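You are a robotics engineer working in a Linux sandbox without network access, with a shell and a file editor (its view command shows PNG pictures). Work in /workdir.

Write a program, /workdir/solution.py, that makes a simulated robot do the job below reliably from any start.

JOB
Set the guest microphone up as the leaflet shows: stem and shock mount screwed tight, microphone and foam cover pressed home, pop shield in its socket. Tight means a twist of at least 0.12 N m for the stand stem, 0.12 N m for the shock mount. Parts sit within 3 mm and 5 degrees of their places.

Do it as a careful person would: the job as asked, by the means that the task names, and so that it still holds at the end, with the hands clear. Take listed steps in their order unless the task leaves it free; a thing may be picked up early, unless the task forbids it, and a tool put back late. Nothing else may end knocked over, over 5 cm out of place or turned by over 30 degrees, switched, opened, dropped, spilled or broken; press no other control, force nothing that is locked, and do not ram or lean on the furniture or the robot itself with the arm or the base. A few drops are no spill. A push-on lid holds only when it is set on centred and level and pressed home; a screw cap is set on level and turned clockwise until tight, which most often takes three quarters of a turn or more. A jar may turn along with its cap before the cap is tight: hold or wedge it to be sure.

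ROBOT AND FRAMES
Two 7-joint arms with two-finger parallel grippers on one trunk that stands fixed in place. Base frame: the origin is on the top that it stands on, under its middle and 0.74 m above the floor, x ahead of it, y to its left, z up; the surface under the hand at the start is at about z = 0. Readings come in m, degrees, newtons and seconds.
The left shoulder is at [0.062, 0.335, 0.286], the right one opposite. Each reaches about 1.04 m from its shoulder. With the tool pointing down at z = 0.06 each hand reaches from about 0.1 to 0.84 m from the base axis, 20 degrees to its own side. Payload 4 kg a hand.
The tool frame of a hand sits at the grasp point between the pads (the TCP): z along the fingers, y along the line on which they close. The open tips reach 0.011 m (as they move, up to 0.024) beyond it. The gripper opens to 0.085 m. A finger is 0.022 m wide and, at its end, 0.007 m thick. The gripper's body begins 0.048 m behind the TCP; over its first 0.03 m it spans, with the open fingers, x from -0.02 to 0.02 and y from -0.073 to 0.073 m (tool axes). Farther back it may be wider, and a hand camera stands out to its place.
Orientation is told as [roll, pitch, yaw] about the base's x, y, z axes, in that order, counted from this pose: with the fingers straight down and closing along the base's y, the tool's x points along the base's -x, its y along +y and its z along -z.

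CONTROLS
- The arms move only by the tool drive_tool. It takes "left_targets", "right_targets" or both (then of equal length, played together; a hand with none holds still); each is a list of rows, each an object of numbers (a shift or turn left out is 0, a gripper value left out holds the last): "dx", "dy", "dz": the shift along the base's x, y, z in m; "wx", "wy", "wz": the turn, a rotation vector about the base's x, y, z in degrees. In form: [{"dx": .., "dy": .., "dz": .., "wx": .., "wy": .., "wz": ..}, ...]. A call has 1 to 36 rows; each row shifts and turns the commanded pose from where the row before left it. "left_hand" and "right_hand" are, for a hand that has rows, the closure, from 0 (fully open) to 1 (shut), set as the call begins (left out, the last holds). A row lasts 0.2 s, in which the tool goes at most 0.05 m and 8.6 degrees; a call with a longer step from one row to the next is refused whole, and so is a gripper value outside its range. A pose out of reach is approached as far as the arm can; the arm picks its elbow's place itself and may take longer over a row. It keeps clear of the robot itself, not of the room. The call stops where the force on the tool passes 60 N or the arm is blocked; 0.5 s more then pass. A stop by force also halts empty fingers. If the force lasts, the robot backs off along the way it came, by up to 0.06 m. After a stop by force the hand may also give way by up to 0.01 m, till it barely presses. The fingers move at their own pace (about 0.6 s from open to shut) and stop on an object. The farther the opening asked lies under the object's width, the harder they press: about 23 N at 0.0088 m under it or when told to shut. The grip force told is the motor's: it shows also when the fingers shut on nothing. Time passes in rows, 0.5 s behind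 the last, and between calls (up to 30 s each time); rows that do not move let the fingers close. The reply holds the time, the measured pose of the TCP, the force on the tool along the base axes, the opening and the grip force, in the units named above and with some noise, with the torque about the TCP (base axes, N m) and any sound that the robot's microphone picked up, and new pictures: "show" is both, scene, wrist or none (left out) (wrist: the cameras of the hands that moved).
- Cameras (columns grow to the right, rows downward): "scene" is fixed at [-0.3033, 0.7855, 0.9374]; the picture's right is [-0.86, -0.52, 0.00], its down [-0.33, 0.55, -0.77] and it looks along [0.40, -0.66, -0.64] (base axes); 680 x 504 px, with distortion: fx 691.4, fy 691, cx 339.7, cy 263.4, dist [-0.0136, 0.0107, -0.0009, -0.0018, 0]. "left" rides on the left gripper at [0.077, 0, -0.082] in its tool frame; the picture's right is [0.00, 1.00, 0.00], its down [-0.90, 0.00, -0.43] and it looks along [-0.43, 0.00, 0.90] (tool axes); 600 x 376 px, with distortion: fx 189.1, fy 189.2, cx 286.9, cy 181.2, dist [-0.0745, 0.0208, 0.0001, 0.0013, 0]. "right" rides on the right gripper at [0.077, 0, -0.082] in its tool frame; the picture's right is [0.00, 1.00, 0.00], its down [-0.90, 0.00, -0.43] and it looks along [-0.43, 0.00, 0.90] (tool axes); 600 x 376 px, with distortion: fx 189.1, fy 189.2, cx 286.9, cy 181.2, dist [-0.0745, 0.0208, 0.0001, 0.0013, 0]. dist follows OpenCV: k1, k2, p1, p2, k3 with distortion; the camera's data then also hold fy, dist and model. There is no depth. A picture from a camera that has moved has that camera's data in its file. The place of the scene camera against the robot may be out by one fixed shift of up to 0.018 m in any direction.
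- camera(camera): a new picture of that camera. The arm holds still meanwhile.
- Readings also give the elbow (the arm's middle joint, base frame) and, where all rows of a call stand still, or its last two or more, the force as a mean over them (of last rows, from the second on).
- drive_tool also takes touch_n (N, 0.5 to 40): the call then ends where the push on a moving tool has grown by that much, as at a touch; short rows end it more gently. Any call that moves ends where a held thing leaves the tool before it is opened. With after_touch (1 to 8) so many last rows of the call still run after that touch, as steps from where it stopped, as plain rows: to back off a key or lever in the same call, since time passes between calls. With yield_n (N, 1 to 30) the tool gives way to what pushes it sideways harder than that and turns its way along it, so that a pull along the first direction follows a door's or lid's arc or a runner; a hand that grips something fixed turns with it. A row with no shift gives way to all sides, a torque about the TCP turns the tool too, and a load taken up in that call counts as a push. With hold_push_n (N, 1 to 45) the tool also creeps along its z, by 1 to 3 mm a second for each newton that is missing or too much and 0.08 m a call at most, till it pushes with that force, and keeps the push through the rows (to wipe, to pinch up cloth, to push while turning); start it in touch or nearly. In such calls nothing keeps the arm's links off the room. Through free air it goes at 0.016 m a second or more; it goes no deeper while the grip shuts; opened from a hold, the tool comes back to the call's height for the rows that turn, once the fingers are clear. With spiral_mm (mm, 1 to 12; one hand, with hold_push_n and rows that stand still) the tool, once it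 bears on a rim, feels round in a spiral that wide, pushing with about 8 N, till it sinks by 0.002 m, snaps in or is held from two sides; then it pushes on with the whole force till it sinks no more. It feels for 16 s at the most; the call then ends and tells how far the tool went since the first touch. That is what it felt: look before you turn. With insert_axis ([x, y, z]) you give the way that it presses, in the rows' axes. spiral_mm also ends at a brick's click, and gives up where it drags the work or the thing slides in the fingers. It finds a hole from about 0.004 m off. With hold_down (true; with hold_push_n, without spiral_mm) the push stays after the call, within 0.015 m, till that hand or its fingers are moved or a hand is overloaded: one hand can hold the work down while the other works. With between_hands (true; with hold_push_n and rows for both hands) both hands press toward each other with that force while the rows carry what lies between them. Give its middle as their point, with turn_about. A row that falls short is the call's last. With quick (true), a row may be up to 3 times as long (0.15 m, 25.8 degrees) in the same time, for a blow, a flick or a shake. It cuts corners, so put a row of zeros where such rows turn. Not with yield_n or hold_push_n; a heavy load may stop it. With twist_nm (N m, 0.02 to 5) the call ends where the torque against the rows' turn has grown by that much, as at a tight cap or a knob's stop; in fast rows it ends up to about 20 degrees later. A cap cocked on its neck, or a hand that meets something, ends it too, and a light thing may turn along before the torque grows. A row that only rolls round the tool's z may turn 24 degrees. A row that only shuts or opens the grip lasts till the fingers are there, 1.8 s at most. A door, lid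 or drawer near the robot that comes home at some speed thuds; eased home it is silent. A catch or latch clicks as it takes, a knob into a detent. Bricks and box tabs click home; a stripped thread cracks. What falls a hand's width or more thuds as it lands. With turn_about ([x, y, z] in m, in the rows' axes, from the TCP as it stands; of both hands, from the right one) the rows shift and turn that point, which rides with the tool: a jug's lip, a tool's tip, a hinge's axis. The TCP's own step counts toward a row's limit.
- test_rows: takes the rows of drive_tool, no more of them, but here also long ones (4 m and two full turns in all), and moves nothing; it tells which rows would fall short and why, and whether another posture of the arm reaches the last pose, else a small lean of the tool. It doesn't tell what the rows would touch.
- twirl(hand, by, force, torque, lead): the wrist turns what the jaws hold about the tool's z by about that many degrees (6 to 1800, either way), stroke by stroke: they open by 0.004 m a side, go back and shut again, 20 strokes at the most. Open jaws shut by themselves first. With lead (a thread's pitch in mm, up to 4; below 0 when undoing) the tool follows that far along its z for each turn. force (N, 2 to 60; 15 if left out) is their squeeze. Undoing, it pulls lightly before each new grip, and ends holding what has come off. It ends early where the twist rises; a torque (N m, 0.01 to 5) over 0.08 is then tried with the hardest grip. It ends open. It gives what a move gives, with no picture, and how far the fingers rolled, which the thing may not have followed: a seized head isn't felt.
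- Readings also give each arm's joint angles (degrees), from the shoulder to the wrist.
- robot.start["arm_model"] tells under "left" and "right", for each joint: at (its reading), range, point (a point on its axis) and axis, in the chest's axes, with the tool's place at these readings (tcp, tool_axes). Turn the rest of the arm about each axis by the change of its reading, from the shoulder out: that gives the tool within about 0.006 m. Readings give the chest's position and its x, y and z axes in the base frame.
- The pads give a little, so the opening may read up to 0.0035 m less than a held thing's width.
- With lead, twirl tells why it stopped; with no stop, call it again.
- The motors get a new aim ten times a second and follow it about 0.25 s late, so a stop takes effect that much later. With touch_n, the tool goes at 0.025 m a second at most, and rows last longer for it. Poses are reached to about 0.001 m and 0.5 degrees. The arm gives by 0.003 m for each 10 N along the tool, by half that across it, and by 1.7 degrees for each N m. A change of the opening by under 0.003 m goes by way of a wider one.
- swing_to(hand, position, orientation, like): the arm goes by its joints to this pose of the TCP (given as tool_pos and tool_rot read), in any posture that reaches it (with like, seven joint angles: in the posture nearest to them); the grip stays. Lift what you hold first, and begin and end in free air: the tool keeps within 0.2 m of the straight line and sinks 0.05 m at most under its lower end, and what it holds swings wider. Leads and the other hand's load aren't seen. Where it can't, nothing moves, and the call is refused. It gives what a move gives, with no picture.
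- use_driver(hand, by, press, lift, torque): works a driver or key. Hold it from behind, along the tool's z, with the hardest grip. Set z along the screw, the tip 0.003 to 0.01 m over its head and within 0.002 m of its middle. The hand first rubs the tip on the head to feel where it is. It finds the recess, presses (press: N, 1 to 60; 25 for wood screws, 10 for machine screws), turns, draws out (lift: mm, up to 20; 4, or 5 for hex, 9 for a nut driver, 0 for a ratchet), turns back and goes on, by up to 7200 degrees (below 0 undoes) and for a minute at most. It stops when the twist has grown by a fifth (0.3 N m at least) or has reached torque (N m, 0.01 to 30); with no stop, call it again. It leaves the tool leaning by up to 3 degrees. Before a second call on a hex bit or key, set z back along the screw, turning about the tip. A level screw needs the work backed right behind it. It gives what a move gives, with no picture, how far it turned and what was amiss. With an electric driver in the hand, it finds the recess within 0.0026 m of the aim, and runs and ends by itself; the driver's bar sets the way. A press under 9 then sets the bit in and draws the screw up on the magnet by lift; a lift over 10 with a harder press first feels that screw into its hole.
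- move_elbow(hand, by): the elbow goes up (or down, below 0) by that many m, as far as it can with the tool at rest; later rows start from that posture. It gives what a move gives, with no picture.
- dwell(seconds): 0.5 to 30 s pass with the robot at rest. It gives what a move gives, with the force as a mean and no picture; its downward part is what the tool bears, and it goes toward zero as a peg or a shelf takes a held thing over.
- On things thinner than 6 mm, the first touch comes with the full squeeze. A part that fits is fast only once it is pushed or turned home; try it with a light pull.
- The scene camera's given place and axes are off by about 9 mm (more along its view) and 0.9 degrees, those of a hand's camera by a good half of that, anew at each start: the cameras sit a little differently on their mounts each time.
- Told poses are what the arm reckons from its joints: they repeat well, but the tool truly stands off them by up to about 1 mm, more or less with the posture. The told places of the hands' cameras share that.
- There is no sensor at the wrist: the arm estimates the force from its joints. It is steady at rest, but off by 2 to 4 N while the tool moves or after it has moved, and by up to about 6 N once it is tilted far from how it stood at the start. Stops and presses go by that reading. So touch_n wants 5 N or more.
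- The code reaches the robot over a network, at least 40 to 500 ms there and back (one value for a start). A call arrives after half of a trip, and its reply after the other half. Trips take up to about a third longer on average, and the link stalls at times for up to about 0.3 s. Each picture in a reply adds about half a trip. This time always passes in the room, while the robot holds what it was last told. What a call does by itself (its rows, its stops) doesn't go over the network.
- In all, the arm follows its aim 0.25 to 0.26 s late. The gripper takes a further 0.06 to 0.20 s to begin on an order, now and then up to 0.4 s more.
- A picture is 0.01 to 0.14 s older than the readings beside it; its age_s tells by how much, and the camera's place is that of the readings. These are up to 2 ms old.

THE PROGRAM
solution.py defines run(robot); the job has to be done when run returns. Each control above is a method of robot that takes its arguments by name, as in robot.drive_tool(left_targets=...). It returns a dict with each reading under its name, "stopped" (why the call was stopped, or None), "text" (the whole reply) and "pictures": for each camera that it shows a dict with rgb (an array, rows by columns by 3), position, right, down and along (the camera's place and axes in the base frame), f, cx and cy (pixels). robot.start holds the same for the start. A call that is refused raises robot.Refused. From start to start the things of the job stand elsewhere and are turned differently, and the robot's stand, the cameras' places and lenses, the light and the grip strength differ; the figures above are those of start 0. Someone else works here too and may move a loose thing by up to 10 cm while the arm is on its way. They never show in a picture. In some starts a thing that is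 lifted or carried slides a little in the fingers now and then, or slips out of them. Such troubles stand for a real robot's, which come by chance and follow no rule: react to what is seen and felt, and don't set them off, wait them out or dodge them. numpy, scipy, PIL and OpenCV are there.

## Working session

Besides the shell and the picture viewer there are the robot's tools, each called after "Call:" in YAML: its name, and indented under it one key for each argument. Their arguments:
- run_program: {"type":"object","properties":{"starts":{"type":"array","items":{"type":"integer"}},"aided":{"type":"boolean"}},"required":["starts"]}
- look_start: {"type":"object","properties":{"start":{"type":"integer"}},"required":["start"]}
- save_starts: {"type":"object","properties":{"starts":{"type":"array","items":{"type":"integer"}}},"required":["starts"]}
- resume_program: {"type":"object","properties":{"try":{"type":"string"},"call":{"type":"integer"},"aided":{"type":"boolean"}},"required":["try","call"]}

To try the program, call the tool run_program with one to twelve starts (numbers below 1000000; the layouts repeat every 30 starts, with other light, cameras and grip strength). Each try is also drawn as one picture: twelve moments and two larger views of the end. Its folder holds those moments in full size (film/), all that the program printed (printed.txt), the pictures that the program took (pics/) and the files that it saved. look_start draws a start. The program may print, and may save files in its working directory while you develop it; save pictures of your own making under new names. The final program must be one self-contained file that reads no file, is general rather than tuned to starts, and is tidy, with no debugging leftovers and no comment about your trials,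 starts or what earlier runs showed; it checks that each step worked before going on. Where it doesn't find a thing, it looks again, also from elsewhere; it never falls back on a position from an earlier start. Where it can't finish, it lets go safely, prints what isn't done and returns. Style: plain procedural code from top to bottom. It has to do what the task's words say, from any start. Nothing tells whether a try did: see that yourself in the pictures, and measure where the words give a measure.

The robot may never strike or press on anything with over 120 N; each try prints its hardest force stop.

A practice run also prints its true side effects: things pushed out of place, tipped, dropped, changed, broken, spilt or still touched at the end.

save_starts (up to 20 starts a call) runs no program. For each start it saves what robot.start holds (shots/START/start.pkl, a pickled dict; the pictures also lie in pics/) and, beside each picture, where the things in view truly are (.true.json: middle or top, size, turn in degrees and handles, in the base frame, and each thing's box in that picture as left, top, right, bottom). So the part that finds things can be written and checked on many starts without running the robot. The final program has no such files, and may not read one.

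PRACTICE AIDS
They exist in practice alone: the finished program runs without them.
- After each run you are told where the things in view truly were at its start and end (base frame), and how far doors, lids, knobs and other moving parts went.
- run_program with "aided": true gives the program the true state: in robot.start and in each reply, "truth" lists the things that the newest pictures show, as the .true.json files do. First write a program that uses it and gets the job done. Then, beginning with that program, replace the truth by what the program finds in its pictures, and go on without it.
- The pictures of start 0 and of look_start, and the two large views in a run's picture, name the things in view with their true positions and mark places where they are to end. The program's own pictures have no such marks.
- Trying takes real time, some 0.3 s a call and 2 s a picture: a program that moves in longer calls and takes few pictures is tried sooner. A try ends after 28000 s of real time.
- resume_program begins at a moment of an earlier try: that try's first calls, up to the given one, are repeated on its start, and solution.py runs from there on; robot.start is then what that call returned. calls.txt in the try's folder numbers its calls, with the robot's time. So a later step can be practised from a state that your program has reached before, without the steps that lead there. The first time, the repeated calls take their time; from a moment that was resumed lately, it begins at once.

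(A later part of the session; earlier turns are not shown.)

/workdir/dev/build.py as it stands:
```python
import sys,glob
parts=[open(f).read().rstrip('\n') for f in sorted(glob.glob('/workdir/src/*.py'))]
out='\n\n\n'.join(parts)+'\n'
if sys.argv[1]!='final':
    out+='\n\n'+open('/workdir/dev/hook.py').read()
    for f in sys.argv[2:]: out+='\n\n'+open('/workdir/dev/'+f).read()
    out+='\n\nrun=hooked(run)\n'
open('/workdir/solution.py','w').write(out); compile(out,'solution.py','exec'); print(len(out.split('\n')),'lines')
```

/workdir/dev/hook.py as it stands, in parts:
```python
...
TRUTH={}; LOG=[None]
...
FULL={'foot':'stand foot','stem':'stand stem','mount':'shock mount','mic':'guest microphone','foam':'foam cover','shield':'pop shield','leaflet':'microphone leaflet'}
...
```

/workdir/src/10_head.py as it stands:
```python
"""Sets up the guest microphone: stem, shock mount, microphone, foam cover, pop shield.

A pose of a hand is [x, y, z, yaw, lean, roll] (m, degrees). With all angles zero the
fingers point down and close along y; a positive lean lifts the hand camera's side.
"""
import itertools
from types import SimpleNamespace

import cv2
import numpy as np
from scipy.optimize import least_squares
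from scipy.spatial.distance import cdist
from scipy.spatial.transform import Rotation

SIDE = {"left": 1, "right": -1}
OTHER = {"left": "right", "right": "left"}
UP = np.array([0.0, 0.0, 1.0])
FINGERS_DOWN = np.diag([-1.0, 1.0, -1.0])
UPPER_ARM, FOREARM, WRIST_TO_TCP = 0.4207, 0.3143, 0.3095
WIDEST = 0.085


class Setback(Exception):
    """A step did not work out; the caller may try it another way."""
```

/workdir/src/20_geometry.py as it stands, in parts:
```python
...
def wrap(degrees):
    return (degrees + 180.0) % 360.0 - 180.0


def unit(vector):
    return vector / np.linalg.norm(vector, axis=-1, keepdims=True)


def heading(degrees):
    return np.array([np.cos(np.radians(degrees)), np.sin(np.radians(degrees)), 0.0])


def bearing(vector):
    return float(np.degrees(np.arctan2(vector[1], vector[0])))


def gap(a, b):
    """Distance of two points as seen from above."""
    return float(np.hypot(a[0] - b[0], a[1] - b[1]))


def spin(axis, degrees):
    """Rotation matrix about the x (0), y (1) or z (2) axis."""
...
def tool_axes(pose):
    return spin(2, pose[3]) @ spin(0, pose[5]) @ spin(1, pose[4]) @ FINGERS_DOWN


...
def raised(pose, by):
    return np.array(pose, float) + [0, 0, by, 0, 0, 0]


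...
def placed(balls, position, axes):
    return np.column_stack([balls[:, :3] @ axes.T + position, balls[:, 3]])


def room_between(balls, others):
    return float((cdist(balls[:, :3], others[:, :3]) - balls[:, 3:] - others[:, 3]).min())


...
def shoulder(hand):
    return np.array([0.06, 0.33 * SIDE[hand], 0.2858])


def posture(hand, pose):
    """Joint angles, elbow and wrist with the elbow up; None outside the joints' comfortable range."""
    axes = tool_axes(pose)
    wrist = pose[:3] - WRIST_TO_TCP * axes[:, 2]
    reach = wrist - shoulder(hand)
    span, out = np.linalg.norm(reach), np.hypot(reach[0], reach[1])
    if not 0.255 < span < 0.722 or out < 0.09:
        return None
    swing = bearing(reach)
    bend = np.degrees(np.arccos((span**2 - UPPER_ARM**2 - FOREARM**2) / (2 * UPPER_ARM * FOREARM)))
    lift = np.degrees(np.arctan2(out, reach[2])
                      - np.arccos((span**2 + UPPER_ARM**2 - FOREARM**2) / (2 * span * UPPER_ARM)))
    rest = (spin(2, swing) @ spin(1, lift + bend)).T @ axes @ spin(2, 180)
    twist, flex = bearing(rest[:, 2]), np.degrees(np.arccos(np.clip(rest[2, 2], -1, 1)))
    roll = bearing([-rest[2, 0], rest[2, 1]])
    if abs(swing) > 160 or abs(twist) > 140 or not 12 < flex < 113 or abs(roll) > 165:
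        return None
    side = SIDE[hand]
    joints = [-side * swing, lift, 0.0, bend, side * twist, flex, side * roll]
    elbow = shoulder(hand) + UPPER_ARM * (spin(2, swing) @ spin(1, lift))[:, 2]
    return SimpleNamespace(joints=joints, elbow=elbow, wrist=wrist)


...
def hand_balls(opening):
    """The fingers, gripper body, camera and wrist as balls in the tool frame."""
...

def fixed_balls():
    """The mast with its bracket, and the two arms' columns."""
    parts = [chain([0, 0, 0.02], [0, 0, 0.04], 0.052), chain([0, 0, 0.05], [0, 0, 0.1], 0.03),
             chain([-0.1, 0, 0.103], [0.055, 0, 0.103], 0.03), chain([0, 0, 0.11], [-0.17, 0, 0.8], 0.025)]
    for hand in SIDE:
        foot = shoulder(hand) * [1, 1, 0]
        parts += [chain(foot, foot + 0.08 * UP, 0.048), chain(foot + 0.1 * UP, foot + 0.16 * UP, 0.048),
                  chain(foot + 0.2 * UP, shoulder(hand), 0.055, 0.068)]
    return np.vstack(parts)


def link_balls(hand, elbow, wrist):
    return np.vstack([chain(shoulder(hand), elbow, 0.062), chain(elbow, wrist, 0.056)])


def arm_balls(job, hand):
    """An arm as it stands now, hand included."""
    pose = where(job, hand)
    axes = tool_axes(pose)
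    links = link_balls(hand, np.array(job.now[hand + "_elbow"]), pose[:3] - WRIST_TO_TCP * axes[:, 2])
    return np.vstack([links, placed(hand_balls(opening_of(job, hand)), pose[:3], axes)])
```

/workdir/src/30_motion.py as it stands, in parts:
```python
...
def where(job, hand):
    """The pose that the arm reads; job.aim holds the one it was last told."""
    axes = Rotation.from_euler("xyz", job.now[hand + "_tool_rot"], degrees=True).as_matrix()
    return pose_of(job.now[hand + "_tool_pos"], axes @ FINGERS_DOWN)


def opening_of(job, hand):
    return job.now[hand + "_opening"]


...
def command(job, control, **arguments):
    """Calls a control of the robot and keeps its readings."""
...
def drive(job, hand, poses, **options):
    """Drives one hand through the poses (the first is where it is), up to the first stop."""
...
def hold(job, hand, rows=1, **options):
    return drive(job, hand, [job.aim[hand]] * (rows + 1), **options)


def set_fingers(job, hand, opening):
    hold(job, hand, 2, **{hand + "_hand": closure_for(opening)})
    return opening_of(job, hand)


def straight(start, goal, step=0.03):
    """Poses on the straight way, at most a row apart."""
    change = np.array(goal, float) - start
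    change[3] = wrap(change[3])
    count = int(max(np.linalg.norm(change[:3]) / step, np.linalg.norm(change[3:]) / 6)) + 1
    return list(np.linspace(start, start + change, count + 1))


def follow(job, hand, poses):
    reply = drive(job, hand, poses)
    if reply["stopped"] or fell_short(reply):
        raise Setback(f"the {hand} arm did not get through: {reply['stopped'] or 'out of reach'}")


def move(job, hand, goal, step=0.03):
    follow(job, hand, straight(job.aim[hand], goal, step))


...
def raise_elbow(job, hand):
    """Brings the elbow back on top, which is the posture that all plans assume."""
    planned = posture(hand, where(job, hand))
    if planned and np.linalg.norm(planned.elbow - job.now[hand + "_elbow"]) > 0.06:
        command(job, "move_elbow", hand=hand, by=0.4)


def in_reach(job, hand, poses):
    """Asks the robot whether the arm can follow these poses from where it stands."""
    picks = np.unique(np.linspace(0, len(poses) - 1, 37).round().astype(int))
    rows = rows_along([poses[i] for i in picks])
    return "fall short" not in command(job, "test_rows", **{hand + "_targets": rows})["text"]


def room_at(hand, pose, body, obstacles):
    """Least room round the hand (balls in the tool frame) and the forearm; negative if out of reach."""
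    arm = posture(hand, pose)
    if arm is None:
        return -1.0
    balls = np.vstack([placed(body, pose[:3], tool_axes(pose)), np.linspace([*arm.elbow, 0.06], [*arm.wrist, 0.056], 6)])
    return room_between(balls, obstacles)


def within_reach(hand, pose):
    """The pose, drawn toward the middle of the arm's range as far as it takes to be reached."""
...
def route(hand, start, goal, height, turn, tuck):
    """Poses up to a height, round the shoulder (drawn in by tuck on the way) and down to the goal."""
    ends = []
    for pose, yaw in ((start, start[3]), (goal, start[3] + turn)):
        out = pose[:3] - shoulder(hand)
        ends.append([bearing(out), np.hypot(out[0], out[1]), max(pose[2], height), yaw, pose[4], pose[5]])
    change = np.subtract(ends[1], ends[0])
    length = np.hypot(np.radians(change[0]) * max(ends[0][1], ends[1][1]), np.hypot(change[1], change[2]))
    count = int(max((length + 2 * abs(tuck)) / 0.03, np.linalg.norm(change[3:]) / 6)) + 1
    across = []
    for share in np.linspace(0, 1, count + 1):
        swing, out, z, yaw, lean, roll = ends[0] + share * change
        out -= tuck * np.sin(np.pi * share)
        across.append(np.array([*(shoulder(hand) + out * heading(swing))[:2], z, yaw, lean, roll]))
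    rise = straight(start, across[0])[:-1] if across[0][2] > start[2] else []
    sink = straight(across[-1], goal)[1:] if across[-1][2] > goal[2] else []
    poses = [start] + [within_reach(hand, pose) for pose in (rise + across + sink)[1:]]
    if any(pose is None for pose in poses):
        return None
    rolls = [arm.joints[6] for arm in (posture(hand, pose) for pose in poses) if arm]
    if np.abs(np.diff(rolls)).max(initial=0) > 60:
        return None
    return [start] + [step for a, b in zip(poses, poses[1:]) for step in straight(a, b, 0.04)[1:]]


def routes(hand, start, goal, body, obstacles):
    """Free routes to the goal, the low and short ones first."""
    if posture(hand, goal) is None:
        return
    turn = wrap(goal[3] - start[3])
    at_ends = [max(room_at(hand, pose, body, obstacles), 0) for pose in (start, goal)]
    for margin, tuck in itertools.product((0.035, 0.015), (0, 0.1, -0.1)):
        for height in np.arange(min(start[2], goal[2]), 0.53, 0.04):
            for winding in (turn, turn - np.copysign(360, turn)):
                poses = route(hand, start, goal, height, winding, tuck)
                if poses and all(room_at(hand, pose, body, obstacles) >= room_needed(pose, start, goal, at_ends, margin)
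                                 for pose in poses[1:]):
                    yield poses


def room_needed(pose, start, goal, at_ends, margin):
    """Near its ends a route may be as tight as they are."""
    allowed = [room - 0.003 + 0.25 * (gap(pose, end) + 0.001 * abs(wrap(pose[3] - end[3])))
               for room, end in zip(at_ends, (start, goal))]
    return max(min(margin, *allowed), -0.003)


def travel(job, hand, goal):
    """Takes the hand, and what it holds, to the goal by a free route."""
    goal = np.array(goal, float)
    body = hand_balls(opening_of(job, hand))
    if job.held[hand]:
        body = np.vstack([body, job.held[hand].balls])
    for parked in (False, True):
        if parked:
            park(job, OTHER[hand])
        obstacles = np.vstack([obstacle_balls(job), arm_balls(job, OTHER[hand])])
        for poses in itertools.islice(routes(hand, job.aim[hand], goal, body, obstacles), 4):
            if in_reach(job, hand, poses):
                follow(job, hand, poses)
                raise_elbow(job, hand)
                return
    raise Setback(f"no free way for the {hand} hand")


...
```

```bash
cd /workdir; df -h . | tail -1
python - <<'E'
p='/workdir/src/10_head.py'; s=open(p).read()
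s=s.replace('''WIDEST = 0.085
''','''WIDEST = 0.085

# The parts in the leaflet's order. Heights count from a part's lower end: outline gives
# (height, radius), grip is where the TCP takes it, seat is how high it sits when fitted.
PARTS = {
    "foot": SimpleNamespace(outline=[(0, 0.068), (0.006, 0.068), (0.018, 0.016), (0.026, 0.012),
                                     (0.026, 0.005), (0.038, 0.005)]),
    "stem": SimpleNamespace(outline=[(0, 0.0115), (0.06, 0.0115), (0.06, 0.005), (0.072, 0.005)],
                            grip=0.045, width=0.023, seat=0.026),
    "mount": SimpleNamespace(outline=[(0, 0.014), (0.018, 0.014), (0.022, 0.0275), (0.048, 0.0275)],
                             grip=0.036, width=0.054, seat=0.086),
    "mic": SimpleNamespace(outline=[(0, 0.01), (0.03, 0.011), (0.045, 0.017), (0.065, 0.017), (0.065, 0.019),
                                    (0.115, 0.019)], grip=0.095, width=0.0375, seat=0.1065),
    "foam": SimpleNamespace(outline=[(0, 0.027), (0.04, 0.027), (0.05, 0.02), (0.054, 0.01)],
                            grip=0.034, width=0.054, seat=0.182),
    "shield": SimpleNamespace(outline=[(0, 0.006), (0.022, 0.006), (0.022, 0.0085), (0.06, 0.0085), (0.06, 0.003),
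                                       (0.15, 0.003)], grip=0.202, width=0.01, seat=0.012),
}
DISC_HEIGHT, DISC_RADIUS, DISC_HALF = 0.19, 0.04, 0.005
SOCKET_OUT = 0.0615
BOARD_TOP = 0.012
LEAFLET_WIDTH, LEAFLET_DEPTH, LEAFLET_HEIGHT = 0.42, 0.193, 0.265
''')
open(p,'w').write(s)
p='/workdir/src/20_geometry.py'; s=open(p).read()
s+='''

# ---------------------------------------------------------------- the things on the table


def thing_at(base, yaw=0.0, tilt=0.0, roll=0.0):
    """A thing with its lower end at base; its z axis is tilted toward the yaw's heading."""
    return SimpleNamespace(base=np.array(base, float), axes=spin(2, yaw) @ spin(1, tilt) @ spin(2, roll))


def length_of(name):
    return DISC_HEIGHT + DISC_RADIUS if name == "shield" else PARTS[name].outline[-1][0]


def middle_of(name, thing):
    return thing.base + thing.axes[:, 2] * length_of(name) / 2


def ring(count):
    angles = np.linspace(0, 2 * np.pi, count, endpoint=False)
    return np.column_stack([np.cos(angles), np.sin(angles), 0 * angles])


@functools.cache
def part_balls(name):
    """A part as balls in its own frame."""
    heights, radii = np.transpose(PARTS[name].outline)
    balls = []
    for z in np.linspace(0.005, heights[-1] - 0.005, int(heights[-1] / 0.011) + 1):
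        radius = np.interp(z, heights, radii)
        size = min(radius, 0.0115 if radius < 0.012 else 0.007)
        balls += [(*point, size) for point in ring(int((radius - size) * 550) + 1) * (radius - size) + z * UP]
    if name == "foot":
        balls += [(SOCKET_OUT, y, z, 0.011) for y in (-0.008, 0.008) for z in (0.012, 0.026)]
    if name == "shield":
        balls += [(0, r * y, DISC_HEIGHT + r * z, 0.0055) for r in (0.017, 0.035) for y, z, _ in ring(int(r * 700))]
    return np.array(balls)


def balls_of(name, thing):
    return placed(part_balls(name), thing.base, thing.axes)


def leaflet_points(leaflet, across, up):
    """Points of the leaflet's face; across runs from -1 to 1, up from 0 to 1."""
    local = np.stack([up * LEAFLET_DEPTH, across * LEAFLET_WIDTH / 2, up * LEAFLET_HEIGHT], axis=-1)
    return local @ leaflet.axes.T + leaflet.base


def obstacle_balls(job, hand, leave_out=()):
    """All that a hand has to keep off, with the other arm parked."""
    pose = park_poses(OTHER[hand])[-1]
    arm = posture(OTHER[hand], pose)
    parts = [fixed_balls(), link_balls(OTHER[hand], arm.elbow, arm.wrist),
             placed(hand_balls(0), pose[:3], tool_axes(pose)), job.boards, job.wall]
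    parts += [balls_of(name, thing) for name, thing in job.things.items() if name not in leave_out]
    if job.leaflet:
        face = leaflet_points(job.leaflet, *np.meshgrid(np.linspace(-1, 1, 18), np.linspace(0, 1, 14))).reshape(-1, 3)
        parts.append(np.column_stack([face, np.full(len(face), 0.018)]))
    return np.vstack(parts)
'''
s=s.replace("def fixed_balls():","@functools.cache\ndef fixed_balls():")
open(p,'w').write(s)
p='/workdir/src/10_head.py'; s=open(p).read(); s=s.replace("import itertools","import functools\nimport itertools"); open(p,'w').write(s)
p='/workdir/src/30_motion.py'; s=open(p).read()
s=s[:s.index('def travel(')]+'''def body_of(job, hand):
    balls = hand_balls(opening_of(job, hand))
    held = job.held
    return np.vstack([balls, balls_of(held.name, held)]) if held and held.hand == hand else balls


def travel(job, hand, goal):
    """Takes the hand, and what it holds, to the goal by a free route."""
    employ(job, hand)
    free_routes = routes(hand, job.aim[hand], np.array(goal, float), body_of(job, hand), obstacle_balls(job, hand))
    for poses in itertools.islice(free_routes, 4):
        if in_reach(job, hand, poses):
            follow(job, hand, poses)
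            raise_elbow(job, hand)
            return
    raise Setback(f"no free way for the {hand} hand")


def park_poses(hand):
    """The stations of an arm that turns out of the other's way, close round its own column."""
    poses = []
    for swing, out in ((-25, 0.13), (130, 0.13), (135, 0.28)):
        spot = shoulder(hand) + out * heading(SIDE[hand] * swing)
        poses.append(np.array([spot[0], spot[1], 0.42, SIDE[hand] * (swing + 90), 0, 0]))
    return poses


def go_round(job, hand, stations):
    for goal in stations:
        turn = wrap(goal[3] - job.aim[hand][3])
        poses = route(hand, job.aim[hand], goal, goal[2], turn, 0)
        follow(job, hand, poses or straight(job.aim[hand], goal))
        raise_elbow(job, hand)


def park(job, hand):
    if hand not in job.parked:
        first, *others = park_poses(hand)
        job.busy = hand
        travel(job, hand, first)
        set_fingers(job, hand, 0)
        go_round(job, hand, others)
        job.parked.add(hand)
        job.busy = None


def employ(job, hand):
    """Makes this hand the one at work: the other is parked, this one comes round."""
    if job.busy == hand:
        return
    park(job, OTHER[hand])
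    if hand in job.parked:
        go_round(job, hand, park_poses(hand)[1::-1])
        set_fingers(job, hand, WIDEST)
        job.parked.remove(hand)
    job.busy = hand


def unfold(job):
    """Brings both arms from wherever they start to the elbow-up posture over the table."""
    for hand in SIDE:
        pose = job.aim[hand]
        inward = 0.04 * unit((shoulder(hand) - pose[:3]) * [1, 1, 0])
        drive(job, hand, straight(pose, raised(pose, max(0.34 - pose[2], 0.01)) + [*inward, 0, 0, 0]))
    ready = {hand: np.array([0.28, 0.17 * side, 0.4, 0, 0, 0]) for hand, side in SIDE.items()}
    for hand in sorted(SIDE, key=lambda hand: SIDE[hand] * job.aim[hand][1]):
        drive(job, hand, straight(job.aim[hand], ready[hand]))
    for hand in SIDE:
        command(job, "swing_to", hand=hand, position=ready[hand][:3].tolist(), orientation=[0, 0, 0],
                like=[float(angle) for angle in posture(hand, ready[hand]).joints])
'''
open(p,'w').write(s)
E
cat > src/40_cameras.py <<'E'
# ---------------------------------------------------------------- cameras

CAMERA_PLACE = np.array([0.077, 0, -0.082])


def take_view(job, hand):
    """A picture of the hand's camera, taken at rest, with the robot as it stood."""
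    picture = hold(job, hand, show="wrist")["pictures"][hand]
    lens = SimpleNamespace(focal=np.array([picture["f"], picture["fy"]]), middle=np.array([picture["cx"], picture["cy"]]),
                           dist=np.array(picture["dist"], float))
    return SimpleNamespace(hand=hand, rgb=np.asarray(picture["rgb"], np.uint8), lens=lens, tool=where(job, hand),
                           told_place=np.array(picture["position"], float),
                           told_axes=np.column_stack([picture["right"], picture["down"], picture["along"]]),
                           robot=np.vstack([fixed_balls(), arm_balls(job, "left"), arm_balls(job, "right")]))


def hidden(eye, points, balls):
    """Which points have a ball between them and the eye."""
    sight = points - eye
    along = np.clip(unit(sight) @ (balls[:, :3] - eye).T, 0, np.linalg.norm(sight, axis=1, keepdims=True))
    squared = ((balls[:, :3] - eye) ** 2).sum(axis=1) - 2 * along * (unit(sight) @ (balls[:, :3] - eye).T) + along**2
    return (squared < balls[:, 3] ** 2).any(axis=1)


def viewpoints(job, hand, name, earlier=(), point=None):
    """Poses for a close look at a thing, best first; unlike the earlier ones if any are given."""
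    thing = job.things[name]
    point = middle_of(name, thing) if point is None else point
    body, obstacles = body_of(job, hand), obstacle_balls(job, hand)
    if hand in job.parked:
        body = hand_balls(WIDEST)
    screens = obstacle_balls(job, hand, leave_out=[name] + job.fitted * (name == "foot"))
    screens = screens[screens[:, 2] > 0.045]
    top = balls_of(name, thing)[:, 2].max()
    options = []
    for yaw, rise, back in itertools.product(range(0, 360, 30), np.arange(0.05, 0.3, 0.045), (0, 0.04, 0.077, -0.02)):
        spot = point + (CAMERA_PLACE[0] - back) * heading(yaw)
        pose = np.array([spot[0], spot[1], top + rise, yaw, 0, 0])
        cost = rise + 0.3 * abs(back) + 0.0001 * abs(wrap(yaw - job.aim[hand][3]))
        cost += sum(0.12 * max(1 - abs(wrap(yaw - other[3])) / 100, 0) for other in earlier)
        options.append((cost, pose))
    for _, pose in sorted(options, key=lambda option: option[0]):
        eye = pose[:3] + tool_axes(pose) @ CAMERA_PLACE
        if room_at(hand, pose, body, obstacles) > 0.025 and not hidden(eye, point[None], screens)[0]:
            yield pose


def first_that_works(action, options, tries=4):
    """Does the action with one option after the other until it meets no setback."""
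    setback = Setback("no way to do it within reach")
    for option in itertools.islice(options, tries):
        try:
            return action(option)
        except Setback as latest:
            setback = latest
    raise setback


def look_from(job, hand, poses):
    def look(pose):
        travel(job, hand, pose)
        return take_view(job, hand)
    return first_that_works(look, poses)
E
cat > dev/truth.py <<'E'
import glob
VIEWS=[]
_take=take_view
def take_view(job,hand):
    v=_take(job,hand); d=dict(vars(v)); d['lens']=dict(vars(v.lens)); d['rgb']=cv2.imencode('.png',v.rgb)[1]; d['tag']=getattr(job,'tag',''); d['call']=job.robot.n
    d['truth']=json.loads(json.dumps(TRUTH)); d['held']=job.held.name if job.held else None
    d={k:x for k,x in d.items() if k in ('hand','rgb','lens','tool','told_place','told_axes','robot','tag','call','truth','held')}; d['opening']=opening_of(job,hand)
    VIEWS.append(d)
    with open('views.pkl','ab') as f: pickle.dump(d,f)
    return v
def true_things(job):
    for n in PARTS:
        t=TRUTH.get(FULL[n])
        if not t: continue
        c=np.array(t['centre'])
        if t['tilt']>30: job.things[n]=thing_at(c-heading(t['yaw'])*length_of(n)/2,t['yaw'],90)
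        else: job.things[n]=thing_at(np.r_[c[:2],t['foot_top_z'][0]]-(0.0025*heading(t['yaw']) if n=='foot' else 0),t['yaw'])
    t=TRUTH['microphone leaflet']; y=t['yaw']+90; job.leaflet=thing_at(np.array(t['centre'])*[1,1,0]-heading(y)*LEAFLET_DEPTH/2,y)
def newjob(robot):
    job=SimpleNamespace(robot=robot,now=robot.start,held=None,things={},fitted=[],leaflet=None,boards=np.zeros((0,4)),wall=np.zeros((0,4)),parked=set(),busy=None)
    job.aim={h:where(job,h) for h in SIDE}; return job
E
cat > dev/t3.py <<'E'
def run(robot):
    job=newjob(robot); unfold(job); true_things(job)
    for h,s in SIDE.items():
        job.busy=h; job.tag='survey'
        for g in ([0.25,0.08*s,0.38,0,0,0],[0.24,0.30*s,0.38,90*s,0,0]):
            move(job,h,np.array(g,float)); raise_elbow(job,h); take_view(job,h)
        if h=='left': park(job,h)
    true_things(job)
    for h in ('right','left'):
        employ(job,h); job.tag='calib'; done=[]
        try:
            for k in range(4):
                v=look_from(job,h,viewpoints(job,h,'foot',done)); done.append(v.tool)
        except Setback as e: print('calib',h,e)
        for n in ('stem','mount','mic','foam','shield'):
            if n not in job.things: continue
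            d={k:gap(shoulder(k),job.things[n].base) for k in SIDE}
            best=min(SIDE,key=lambda k:abs(d[k]-0.42))
            if best!=h: continue
            job.tag=n
            try:
                v=look_from(job,h,viewpoints(job,h,n)); true_things(job)
                v=look_from(job,h,viewpoints(job,h,n,[v.tool])); true_things(job)
                m=middle_of(n,job.things[n]); g=np.array([m[0],m[1],balls_of(n,job.things[n])[:,2].max()+0.05,v.tool[3],0,0])
                if room_at(h,g,body_of(job,h),obstacle_balls(job,h))>0.02: look_from(job,h,[g])
            except Setback as e: print(n,h,e)
E
python dev/build.py dev truth.py t3.py
```

```text
/dev/vda        252G  1.7G   80G   3% /
649 lines
```

Call:
run_program:
  starts: [15,9,6]
  aided: true

```text
start 15: the program ran to its end; ended at 278 s after 111 calls; force stops 0; side effects: none; picture: runs/018_start15/film.png
truly, at the start (base frame, m): stand foot middle [0.239, 0.261, 0.019], turned -138.0 degrees; pop shield middle [0.118, -0.136, 0.128], turned -117.0 degrees; stand stem middle [0.534, 0.334, 0.036], turned 175.0 degrees; shock mount middle [0.395, 0.553, 0.024], turned 136.0 degrees; guest microphone middle [0.121, -0.083, 0.07], turned -32.0 degrees; foam cover middle [0.068, 0.193, 0.027], turned -66.0 degrees; microphone leaflet middle [0.506, 0.017, 0.133], turned -143.0 degrees; peg board middle [0.387, 0.433, 0.011], turned -110.0 degrees; parts block middle [0.141, -0.091, 0.019], turned -117.0 degrees
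truly, at the end (base frame, m): stand foot middle [0.239, 0.261, 0.019], turned -138.0 degrees; pop shield middle [0.118, -0.136, 0.128], turned -117.0 degrees; stand stem middle [0.534, 0.334, 0.036], turned 175.0 degrees; shock mount middle [0.395, 0.553, 0.024], turned 136.0 degrees; guest microphone middle [0.121, -0.083, 0.07], turned -32.0 degrees; foam cover middle [0.068, 0.193, 0.027], turned -66.0 degrees; parts block middle [0.141, -0.091, 0.019], turned -117.0 degrees

start 9: the program ran to its end; ended at 259 s after 102 calls; force stops 0; side effects: none; picture: runs/018_start9/film.png
truly, at the start (base frame, m): stand foot middle [0.06, 0.161, 0.019], turned 115.0 degrees; pop shield middle [0.169, -0.234, 0.128], turned -81.0 degrees; stand stem middle [0.171, 0.544, 0.036], turned 99.0 degrees; shock mount middle [0.102, 0.493, 0.024], turned 23.0 degrees; guest microphone middle [0.149, -0.026, 0.058], turned 15.0 degrees; foam cover middle [0.221, -0.031, 0.027], turned -105.0 degrees; microphone leaflet middle [0.488, 0.006, 0.133], turned -105.0 degrees; frame rail middle [0.25, 0.94, 0.011], turned 1.0 degrees; frame rail middle [0.255, 0.995, 0.011], turned -1.0 degrees; teal block middle [0.245, 1.06, 0.038], turned -92.0 degrees; brown block middle [0.317, 1.08, 0.05], turned -87.0 degrees; parts block middle [0.161, -0.185, 0.019], turned -81.0 degrees; teal block middle [0.246, 1.13, 0.038], turned -85.0 degrees; peg board middle [0.195, 0.44, 0.011], turned -90.0 degrees
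truly, at the end (base frame, m): stand foot middle [0.06, 0.161, 0.019], turned 115.0 degrees; pop shield middle [0.169, -0.234, 0.128], turned -81.0 degrees; stand stem middle [0.171, 0.544, 0.036], turned 99.0 degrees; shock mount middle [0.102, 0.493, 0.024], turned 23.0 degrees; guest microphone middle [0.149, -0.026, 0.058], turned 15.0 degrees; foam cover middle [0.221, -0.031, 0.027], turned -105.0 degrees; parts block middle [0.161, -0.185, 0.019], turned -81.0 degrees; microphone leaflet middle [0.488, 0.006, 0.133], turned -105.0 degrees
stem left no free way for the left hand

start 6: the program ran to its end; ended at 236 s after 110 calls; force stops 0; side effects: none; picture: runs/018_start6/film.png
truly, at the start (base frame, m): stand foot middle [0.342, -0.027, 0.019], turned -4.0 degrees; pop shield middle [0.183, -0.197, 0.128], turned -77.0 degrees; stand stem middle [0.191, 0.229, 0.036], turned 162.0 degrees; shock mount middle [0.242, 0.361, 0.024], turned -110.0 degrees; guest microphone middle [0.148, -0.327, 0.019], turned -176.0 degrees; foam cover middle [0.196, 0.001, 0.027], turned -101.0 degrees; microphone leaflet middle [0.576, 0.091, 0.133], turned -78.0 degrees; parts block middle [0.172, -0.148, 0.019], turned -77.0 degrees
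truly, at the end (base frame, m): stand foot middle [0.342, -0.027, 0.019], turned -4.0 degrees; pop shield middle [0.183, -0.197, 0.128], turned -77.0 degrees; stand stem middle [0.191, 0.229, 0.036], turned 162.0 degrees; shock mount middle [0.242, 0.361, 0.024], turned -110.0 degrees; guest microphone middle [0.148, -0.327, 0.019], turned -176.0 degrees; foam cover middle [0.253, 0.073, 0.027], turned -100.0 degrees; parts block middle [0.172, -0.148, 0.019], turned -77.0 degrees
```

```bash
cd /workdir; ls runs | tail -4; grep -c . runs/018_start{15,9,6}/log.txt; grep -h -E "test_rows|REFUSED|stopped|Trace" runs/018_start{15,9,6}/log.txt | cut -c1-400 | head; for s in 15 9 6; do grep -o "cpu[0-9.]*" runs/018_start$s/log.txt | tr '\n' ' '; echo; done; python - <<'E'
import pickle
def load(f):
    out=[]
    with open(f,'rb') as h:
        while True:
            try: out.append(pickle.load(h))
            except EOFError: return out
V=load('/workdir/runs/018_start6/views.pkl')
for v in V: print(v['call'],v['tag'],v['hand'],v['tool'].round(2),v['truth']['foam cover']['centre'])
E
```

```text
017_start25
018_start15
018_start6
018_start9
runs/018_start15/log.txt:88
runs/018_start9/log.txt:82
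runs/018_start6/log.txt:87
41 test_rows right {'rows': (36, [-0.1334, 0.0, -0.0, 0.0, 0.0, -120.0])} right hand would fall short: row 28 (row 28: the arm would meet the other arm; short by 0.008 m and 0.0 degrees; another posture of the arm reaches the last pose)  cpu1.4
62 test_rows left {'rows': (30, [-0.0816, 0.4494, 0.01, 0.0, 0.0, 150.0])} left hand would fall short: row 20, 21, 22, 23, 24, 25, 27, 29, 30 (row 20: joint 1, 7 at its end (1 is at the shoulder); short by 0.014 m and 3.0 degrees; another posture of the arm reaches the last pose)  cpu22.9
63 test_rows left {'rows': (32, [-0.0816, 0.4494, 0.01, 0.0, 0.0, 150.0])} left hand would fall short: row 25, 26, 27, 28, 30, 31, 32 (row 25: joint 1, 7 at its end (1 is at the shoulder); short by 0.008 m and 2.0 degrees; another posture of the arm reaches the last pose) 
cpu1.4 
cpu22.9 

8 survey left [ 0.25  0.08  0.38 -0.3   0.3  -0.2 ] [0.196, 0.001, 0.027]
10 survey left [ 0.24  0.3   0.38 89.7   0.3   0.1 ] [0.196, 0.001, 0.027]
18 survey right [ 0.25 -0.08  0.38  0.    0.1  -0.1 ] [0.196, 0.001, 0.027]
20 survey right [  0.24  -0.3    0.38 -89.8    0.1    0.  ] [0.196, 0.001, 0.027]
23 calib right [ 3.40e-01 -1.00e-01  8.00e-02 -8.99e+01 -1.00e-01  0.00e+00] [0.196, 0.001, 0.027]
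27 calib right [2.700e-01 1.000e-02 8.000e-02 1.504e+02 0.000e+00 0.000e+00] [0.196, 0.001, 0.027]
32 calib right [ 3.70e-01 -1.00e-02  8.00e-02  3.01e+01  0.00e+00  2.00e-01] [0.196, 0.001, 0.027]
35 calib right [ 0.42 -0.03  0.08 -0.1   0.    0.2 ] [0.196, 0.001, 0.027]
38 stem right [ 0.27  0.23  0.12 -0.    0.    0.2 ] [0.196, 0.001, 0.027]
42 stem right [ 1.500e-01  1.600e-01  1.200e-01 -1.202e+02 -1.000e-01 -2.000e-01] [0.196, 0.001, 0.027]
45 stem right [ 1.900e-01  2.300e-01  1.200e-01 -1.201e+02 -1.000e-01 -2.000e-01] [0.196, 0.001, 0.027]
48 foam right [ 1.600e-01 -7.000e-02  1.000e-01 -1.198e+02  1.000e-01  2.000e-01] [0.196, 0.001, 0.027]
53 foam right [ 1.600e-01  7.000e-02  1.000e-01  1.199e+02  2.000e-01 -1.000e-01] [0.196, 0.001, 0.027]
56 foam right [2.000e-01 0.000e+00 1.000e-01 1.199e+02 0.000e+00 0.000e+00] [0.253, 0.073, 0.027]
72 calib left [3.8e-01 4.0e-02 8.0e-02 6.0e+01 2.0e-01 1.0e-01] [0.253, 0.073, 0.027]
76 calib left [ 2.6e-01 -3.0e-02  8.0e-02 -1.8e+02  4.0e-01 -1.0e-01] [0.253, 0.073, 0.027]
80 calib left [ 3.40e-01 -1.00e-01  8.00e-02 -9.04e+01  3.00e-01  1.00e-01] [0.253, 0.073, 0.027]
85 calib left [  0.41  -0.07   0.08 -29.9    0.3    0.  ] [0.253, 0.073, 0.027]
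88 mount left [ 0.28  0.43  0.09 60.    0.3  -0.2 ] [0.253, 0.073, 0.027]
93 mount left [  0.29   0.28   0.09 -60.2    0.2    0.  ] [0.253, 0.073, 0.027]
98 mic left [ 0.24 -0.33  0.08 -0.    0.2   0.  ] [0.253, 0.073, 0.027]
101 mic left [ 0.24 -0.33  0.08 -0.    0.2   0.  ] [0.253, 0.073, 0.027]
104 shield left [ 0.26 -0.2   0.29 -0.    0.2   0.  ] [0.253, 0.073, 0.027]
107 shield left [ 1.400e-01 -1.300e-01  2.900e-01  1.199e+02  3.000e-01  1.000e-01] [0.253, 0.073, 0.027]
110 shield left [ 1.800e-01 -2.000e-01  2.900e-01  1.199e+02  3.000e-01  1.000e-01] [0.253, 0.073, 0.027]
```

```bash
cd /workdir
grep -v -E "show: wrist|test_rows" runs/018_start9/log.txt | awk '{n=$1} n>=8 && n<=66' | sed -E 's/\{rows: \(([0-9]+),.*\}? -> /\1 /; s/ F\[.*o0\.[0-9]+//; s/\{.(left|right) hand out.*/SHORT/' | cut -c1-150
```

```text
9 [32.8] drive l 16 p[0.2396,0.3,0.3796] r[0.1,0.1,89.8] j[19,-19,6,108,2,91,77]  
12 [35.5] drive l 5 p[0.1778,0.2747,0.4203] r[0.1,-0.2,64.7] j[28,-25,1,104,1,102,89]  
13 [37.1] drive l 2 p[0.1777,0.2746,0.4203] r[0.2,-0.2,64.6] j[28,-25,1,104,1,102,89]  
14 [42.9] drive l 26 p[-0.0241,0.4288,0.4196] r[0.1,0.1,-140.4] j[-36,-41,25,104,17,112,23]  
15 [46.2] move_ l {by: 0.4} -> p[-0.0237,0.4297,0.4196] r[0.1,0.0,-140.6] j[-110,-26,9,104,4,102,79]  SHORT
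16 [48.0] drive l 6 p[-0.1387,0.5278,0.4202] r[0.3,-0.1,-135.6] j[-111,-5,21,90,2,95,88]  
17 [49.6] drive r 4 p[0.2491,-0.0802,0.379] r[-0.2,0.0,0.0] j[42,0,-10,93,0,87,127]  
19 [54.1] drive r 15 p[0.239,-0.3013,0.3794] r[0.0,0.2,-90.2] j[18,-19,6,108,2,91,78]  
22 [60.9] drive r 25 p[0.06,0.0809,0.0818] r[0.1,0.0,-90.0] j[74,34,-23,111,21,39,-19]  
23 [62.1] move_ r {by: 0.4} -> p[0.0604,0.0802,0.0813] r[0.1,0.0,-90.1] j[82,33,-11,111,10,37,-10]  SHORT
26 [68.0] drive r 21 p[-0.0057,0.1962,0.0819] r[-0.1,0.0,150.1] j[107,44,16,87,-14,51,-116]  
29 [78.8] drive r 36 p[0.0803,0.1421,0.0818] r[0.2,0.0,0.8] j[62,45,-42,98,38,51,61]  
30 [80.4] drive r 5 p[0.0934,0.1758,0.0816] r[0.0,0.0,30.1] j[59,51,-48,90,43,58,90]  
31 [82.4] move_ r {by: 0.4} -> p[0.0929,0.176,0.0817] r[0.0,-0.1,30.0] j[77,42,-14,91,13,48,113]  SHORT
34 [85.2] drive r 6 p[0.1379,0.1571,0.0819] r[-0.1,0.0,0.1] j[77,40,-6,94,6,46,95]  
37 [91.7] drive r 24 p[0.1773,-0.2764,0.4179] r[0.2,0.1,-65.2] j[44,-26,8,104,4,101,79]  
38 [92.7] move_ r {by: 0.4} -> p[0.1777,-0.276,0.4175] r[0.0,0.0,-65.2] j[44,-26,8,104,4,101,79]  SHORT
39 [94.5] drive r 2 p[0.1777,-0.276,0.4174] r[0.0,0.0,-65.1] j[44,-26,8,104,4,101,79]  
40 [100.3] drive r 26 p[-0.024,-0.4307,0.4177] r[-0.1,0.2,139.9] j[-26,-44,25,105,18,115,12]  
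41 [103.3] move_ r {by: 0.4} -> p[-0.024,-0.4309,0.4174] r[-0.1,0.0,140.0] j[-89,-28,17,104,8,103,65]  SHORT
42 [105.3] drive r 6 p[-0.1377,-0.5295,0.4174] r[0.0,-0.2,135.1] j[-87,-8,40,92,5,94,83]  
43 [107.1] drive l 6 p[-0.0234,0.429,0.4198] r[0.0,-0.3,-140.6] j[-111,-26,8,104,4,102,79]  
44 [108.0] move_ l {by: 0.4} -> p[-0.0237,0.4292,0.4198] r[0.2,-0.2,-140.5] j[-111,-26,8,104,4,102,79]  SHORT
45 [113.9] drive l 26 p[0.1776,0.2739,0.4198] r[0.3,-0.5,64.7] j[-52,-34,-25,103,-14,108,141]  
46 [117.1] move_ l {by: 0.4} -> p[0.1776,0.2746,0.4198] r[0.3,-0.4,64.8] j[21,-25,-2,104,0,102,92]  SHORT
47 [118.7] drive l 2 p[0.1776,0.2746,0.4198] r[0.3,-0.4,64.8] j[21,-25,-2,104,0,102,92]  
49 [122.8] drive l 17 p[0.1449,0.1098,0.0819] r[0.3,-0.1,-30.4] j[56,19,-16,142,15,21,125]  
52 [132.0] drive l 36 p[0.0357,0.1066,0.2822] r[0.2,-0.2,139.2] j[17,-21,-54,119,-18,75,-24]  
53 [136.2] drive l 18 p[-0.0053,0.1198,0.1281] r[0.2,-0.3,-150.4] j[-13,-49,-74,139,-52,69,-58]  
54 [139.3] move_ l {by: 0.4} -> p[-0.0056,0.1199,0.1279] r[0.1,-0.1,-150.5] j[-34,-11,-130,140,-15,34,-113]  SHORT
57 [145.2] drive l 21 p[0.0605,0.1585,0.1724] r[0.1,-0.4,89.6] j[-40,8,-130,140,9,46,-6]  
60 [151.2] drive l 21 p[0.1443,0.1101,0.0809] r[0.2,-0.1,-30.6] j[-96,-19,-155,142,-21,22,170]  
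65 [182.8] drive l 34 p[0.0628,0.5598,0.0917] r[0.3,-0.1,119.7] j[-132,25,-54,141,42,31,102]  
66 [184.4] move_ l {by: 0.4} -> p[0.0626,0.5597,0.0917] r[0.3,-0.2,119.7] j[-118,19,-35,142,27,25,120]  SHORT
```

```bash
cd /workdir; python - <<'E'
p='/workdir/src/30_motion.py'; s=open(p).read()
a=s.index('def routes('); b=s.index('def room_needed')
s=s[:a]+'''def routes(hand, start, goal, body, obstacles):
    """Free routes to the goal: the roomy, low and short ones first."""
    if posture(hand, goal) is None:
        return
    turn = wrap(goal[3] - start[3])
    windings = [winding for winding in (turn, turn - np.copysign(360, turn))
                if any(route(hand, start, goal, height, winding, 0) for height in (0, 0.3))]
    at_ends = [max(room_at(hand, pose, body, obstacles), 0) for pose in (start, goal)]
    tight = []
    for tuck, height, winding in itertools.product((0, -0.1, 0.1), np.arange(min(start[2], goal[2]), 0.53, 0.05), windings):
        poses = route(hand, start, goal, height, winding, tuck)
        roomy = poses is not None
        for pose in poses[1:] if poses else []:
            room = room_at(hand, pose, body, obstacles)
            roomy = roomy and room >= room_needed(pose, start, goal, at_ends, 0.035)
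            if room < room_needed(pose, start, goal, at_ends, 0.015):
                break
        else:
            if roomy:
                yield poses
            elif poses:
                tight.append(poses)
        if len(tight) > 8:
            break
    yield from reversed(tight)


'''+s[b:]
a=s.index('def travel('); b=s.index('def park_poses')
s=s[:a]+'''def travel(job, hand, goal, reset=True):
    """Takes the hand, and what it holds, to the goal by a free route."""
    employ(job, hand)
    if reset and abs(job.now[hand + "_joint angles"][2]) > 70:
        reset_posture(job, hand)
    free_routes = routes(hand, job.aim[hand], np.array(goal, float), body_of(job, hand), obstacle_balls(job, hand))
    for poses in itertools.islice(free_routes, 4):
        if in_reach(job, hand, poses):
            follow(job, hand, poses)
            raise_elbow(job, hand)
            return
    if not reset:
        raise Setback(f"no free way for the {hand} hand")
    reset_posture(job, hand)
    travel(job, hand, goal, reset=False)


def swing(job, hand, pose):
    """Goes by the joints to the pose, in the elbow-up posture; for free air only."""
    angles = Rotation.from_matrix(tool_axes(pose) @ FINGERS_DOWN).as_euler("xyz", degrees=True)
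    reply = command(job, "swing_to", hand=hand, position=pose[:3].tolist(), orientation=angles.tolist(),
                    like=[float(angle) for angle in posture(hand, pose).joints])
    if reply["stopped"]:
        raise Setback(f"the {hand} arm was stopped: {reply['stopped']}")


def reset_posture(job, hand):
    """Rises clear of everything and untwists an arm whose elbow has wandered."""
    hanging = max(body_of(job, hand)[:, 2].max() - 0.03, 0)
    high = job.aim[hand].copy()
    high[2] = max(high[2], 0.36 + 0.7 * hanging)
    high = within_reach(hand, high)
    if high is None:
        raise Setback(f"the {hand} hand cannot rise")
    if high[2] > job.aim[hand][2] + 0.01:
        travel(job, hand, high, reset=False)
    swing(job, hand, high)


'''+s[b:]
a=s.index('def go_round('); b=s.index('def unfold')
s=s[:a]+'''def park(job, hand):
    if hand not in job.parked:
        job.busy = hand
        travel(job, hand, park_poses(hand)[0])
        set_fingers(job, hand, 0)
        for station in park_poses(hand):
            swing(job, hand, station)
        job.parked.add(hand)
        job.busy = None


def employ(job, hand):
    """Makes this hand the one at work: the other is parked, this one comes round."""
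    if job.busy == hand:
        return
    park(job, OTHER[hand])
    if hand in job.parked:
        for station in park_poses(hand)[1::-1]:
            swing(job, hand, station)
        set_fingers(job, hand, WIDEST)
        job.parked.remove(hand)
    job.busy = hand


'''+s[b:]
s=s.replace('''        command(job, "swing_to", hand=hand, position=ready[hand][:3].tolist(), orientation=[0, 0, 0],
                like=[float(angle) for angle in posture(hand, ready[hand]).joints])
''','''        swing(job, hand, ready[hand])
''')
s=s.replace("for swing, out in ((-25","for angle, out in ((-25").replace("heading(SIDE[hand] * swing)","heading(SIDE[hand] * angle)").replace("SIDE[hand] * (swing + 90)","SIDE[hand] * (angle + 90)")
s=s.replace("swing, out, z, yaw, lean, roll = ends","angle, out, z, yaw, lean, roll = ends").replace("out * heading(swing))[:2]","out * heading(angle))[:2]")
s=s.replace('''    balls = np.vstack([placed(body, pose[:3], tool_axes(pose)), np.linspace([*arm.elbow, 0.06], [*arm.wrist, 0.056], 6)])
    return room_between(balls, obstacles)
''','''    balls = np.vstack([placed(body, pose[:3], tool_axes(pose)), np.linspace([*arm.elbow, 0.06], [*arm.wrist, 0.056], 6)])
    low, high = balls[:, :3].min(axis=0) - 0.12, balls[:, :3].max(axis=0) + 0.12
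    near = ((obstacles[:, :3] + obstacles[:, 3:] > low) & (obstacles[:, :3] - obstacles[:, 3:] < high)).all(axis=1)
    return min(room_between(balls, obstacles[near]), 0.06) if near.any() else 0.06
''')
open(p,'w').write(s)
p='/workdir/src/20_geometry.py'; s=open(p).read()
s=s.replace("    swing = bearing(reach)","    pan = bearing(reach)").replace("spin(2, swing)","spin(2, pan)").replace("abs(swing) > 160","abs(pan) > 160").replace("-side * swing","-side * pan")
open(p,'w').write(s)
p='/workdir/dev/t3.py'; s=open(p).read()
s=s.replace('''        for g in ([0.25,0.08*s,0.38,0,0,0],[0.24,0.30*s,0.38,90*s,0,0]):
''','''        for g in ([0.25,0.08*s,0.38,0,0,0],[0.24,0.30*s,0.38,90*s,0,0],[0.18,0.54*s,0.38,180*s,0,0]):
            if g[1]<-0.5 and TRUTH['microphone leaflet']['yaw']<-125: continue
''').replace("move(job,h,np.array(g,float)); raise_elbow(job,h); take_view(job,h)","travel(job,h,g); take_view(job,h)")
open(p,'w').write(s)
E
python dev/build.py dev truth.py t3.py
```

```text
683 lines
```

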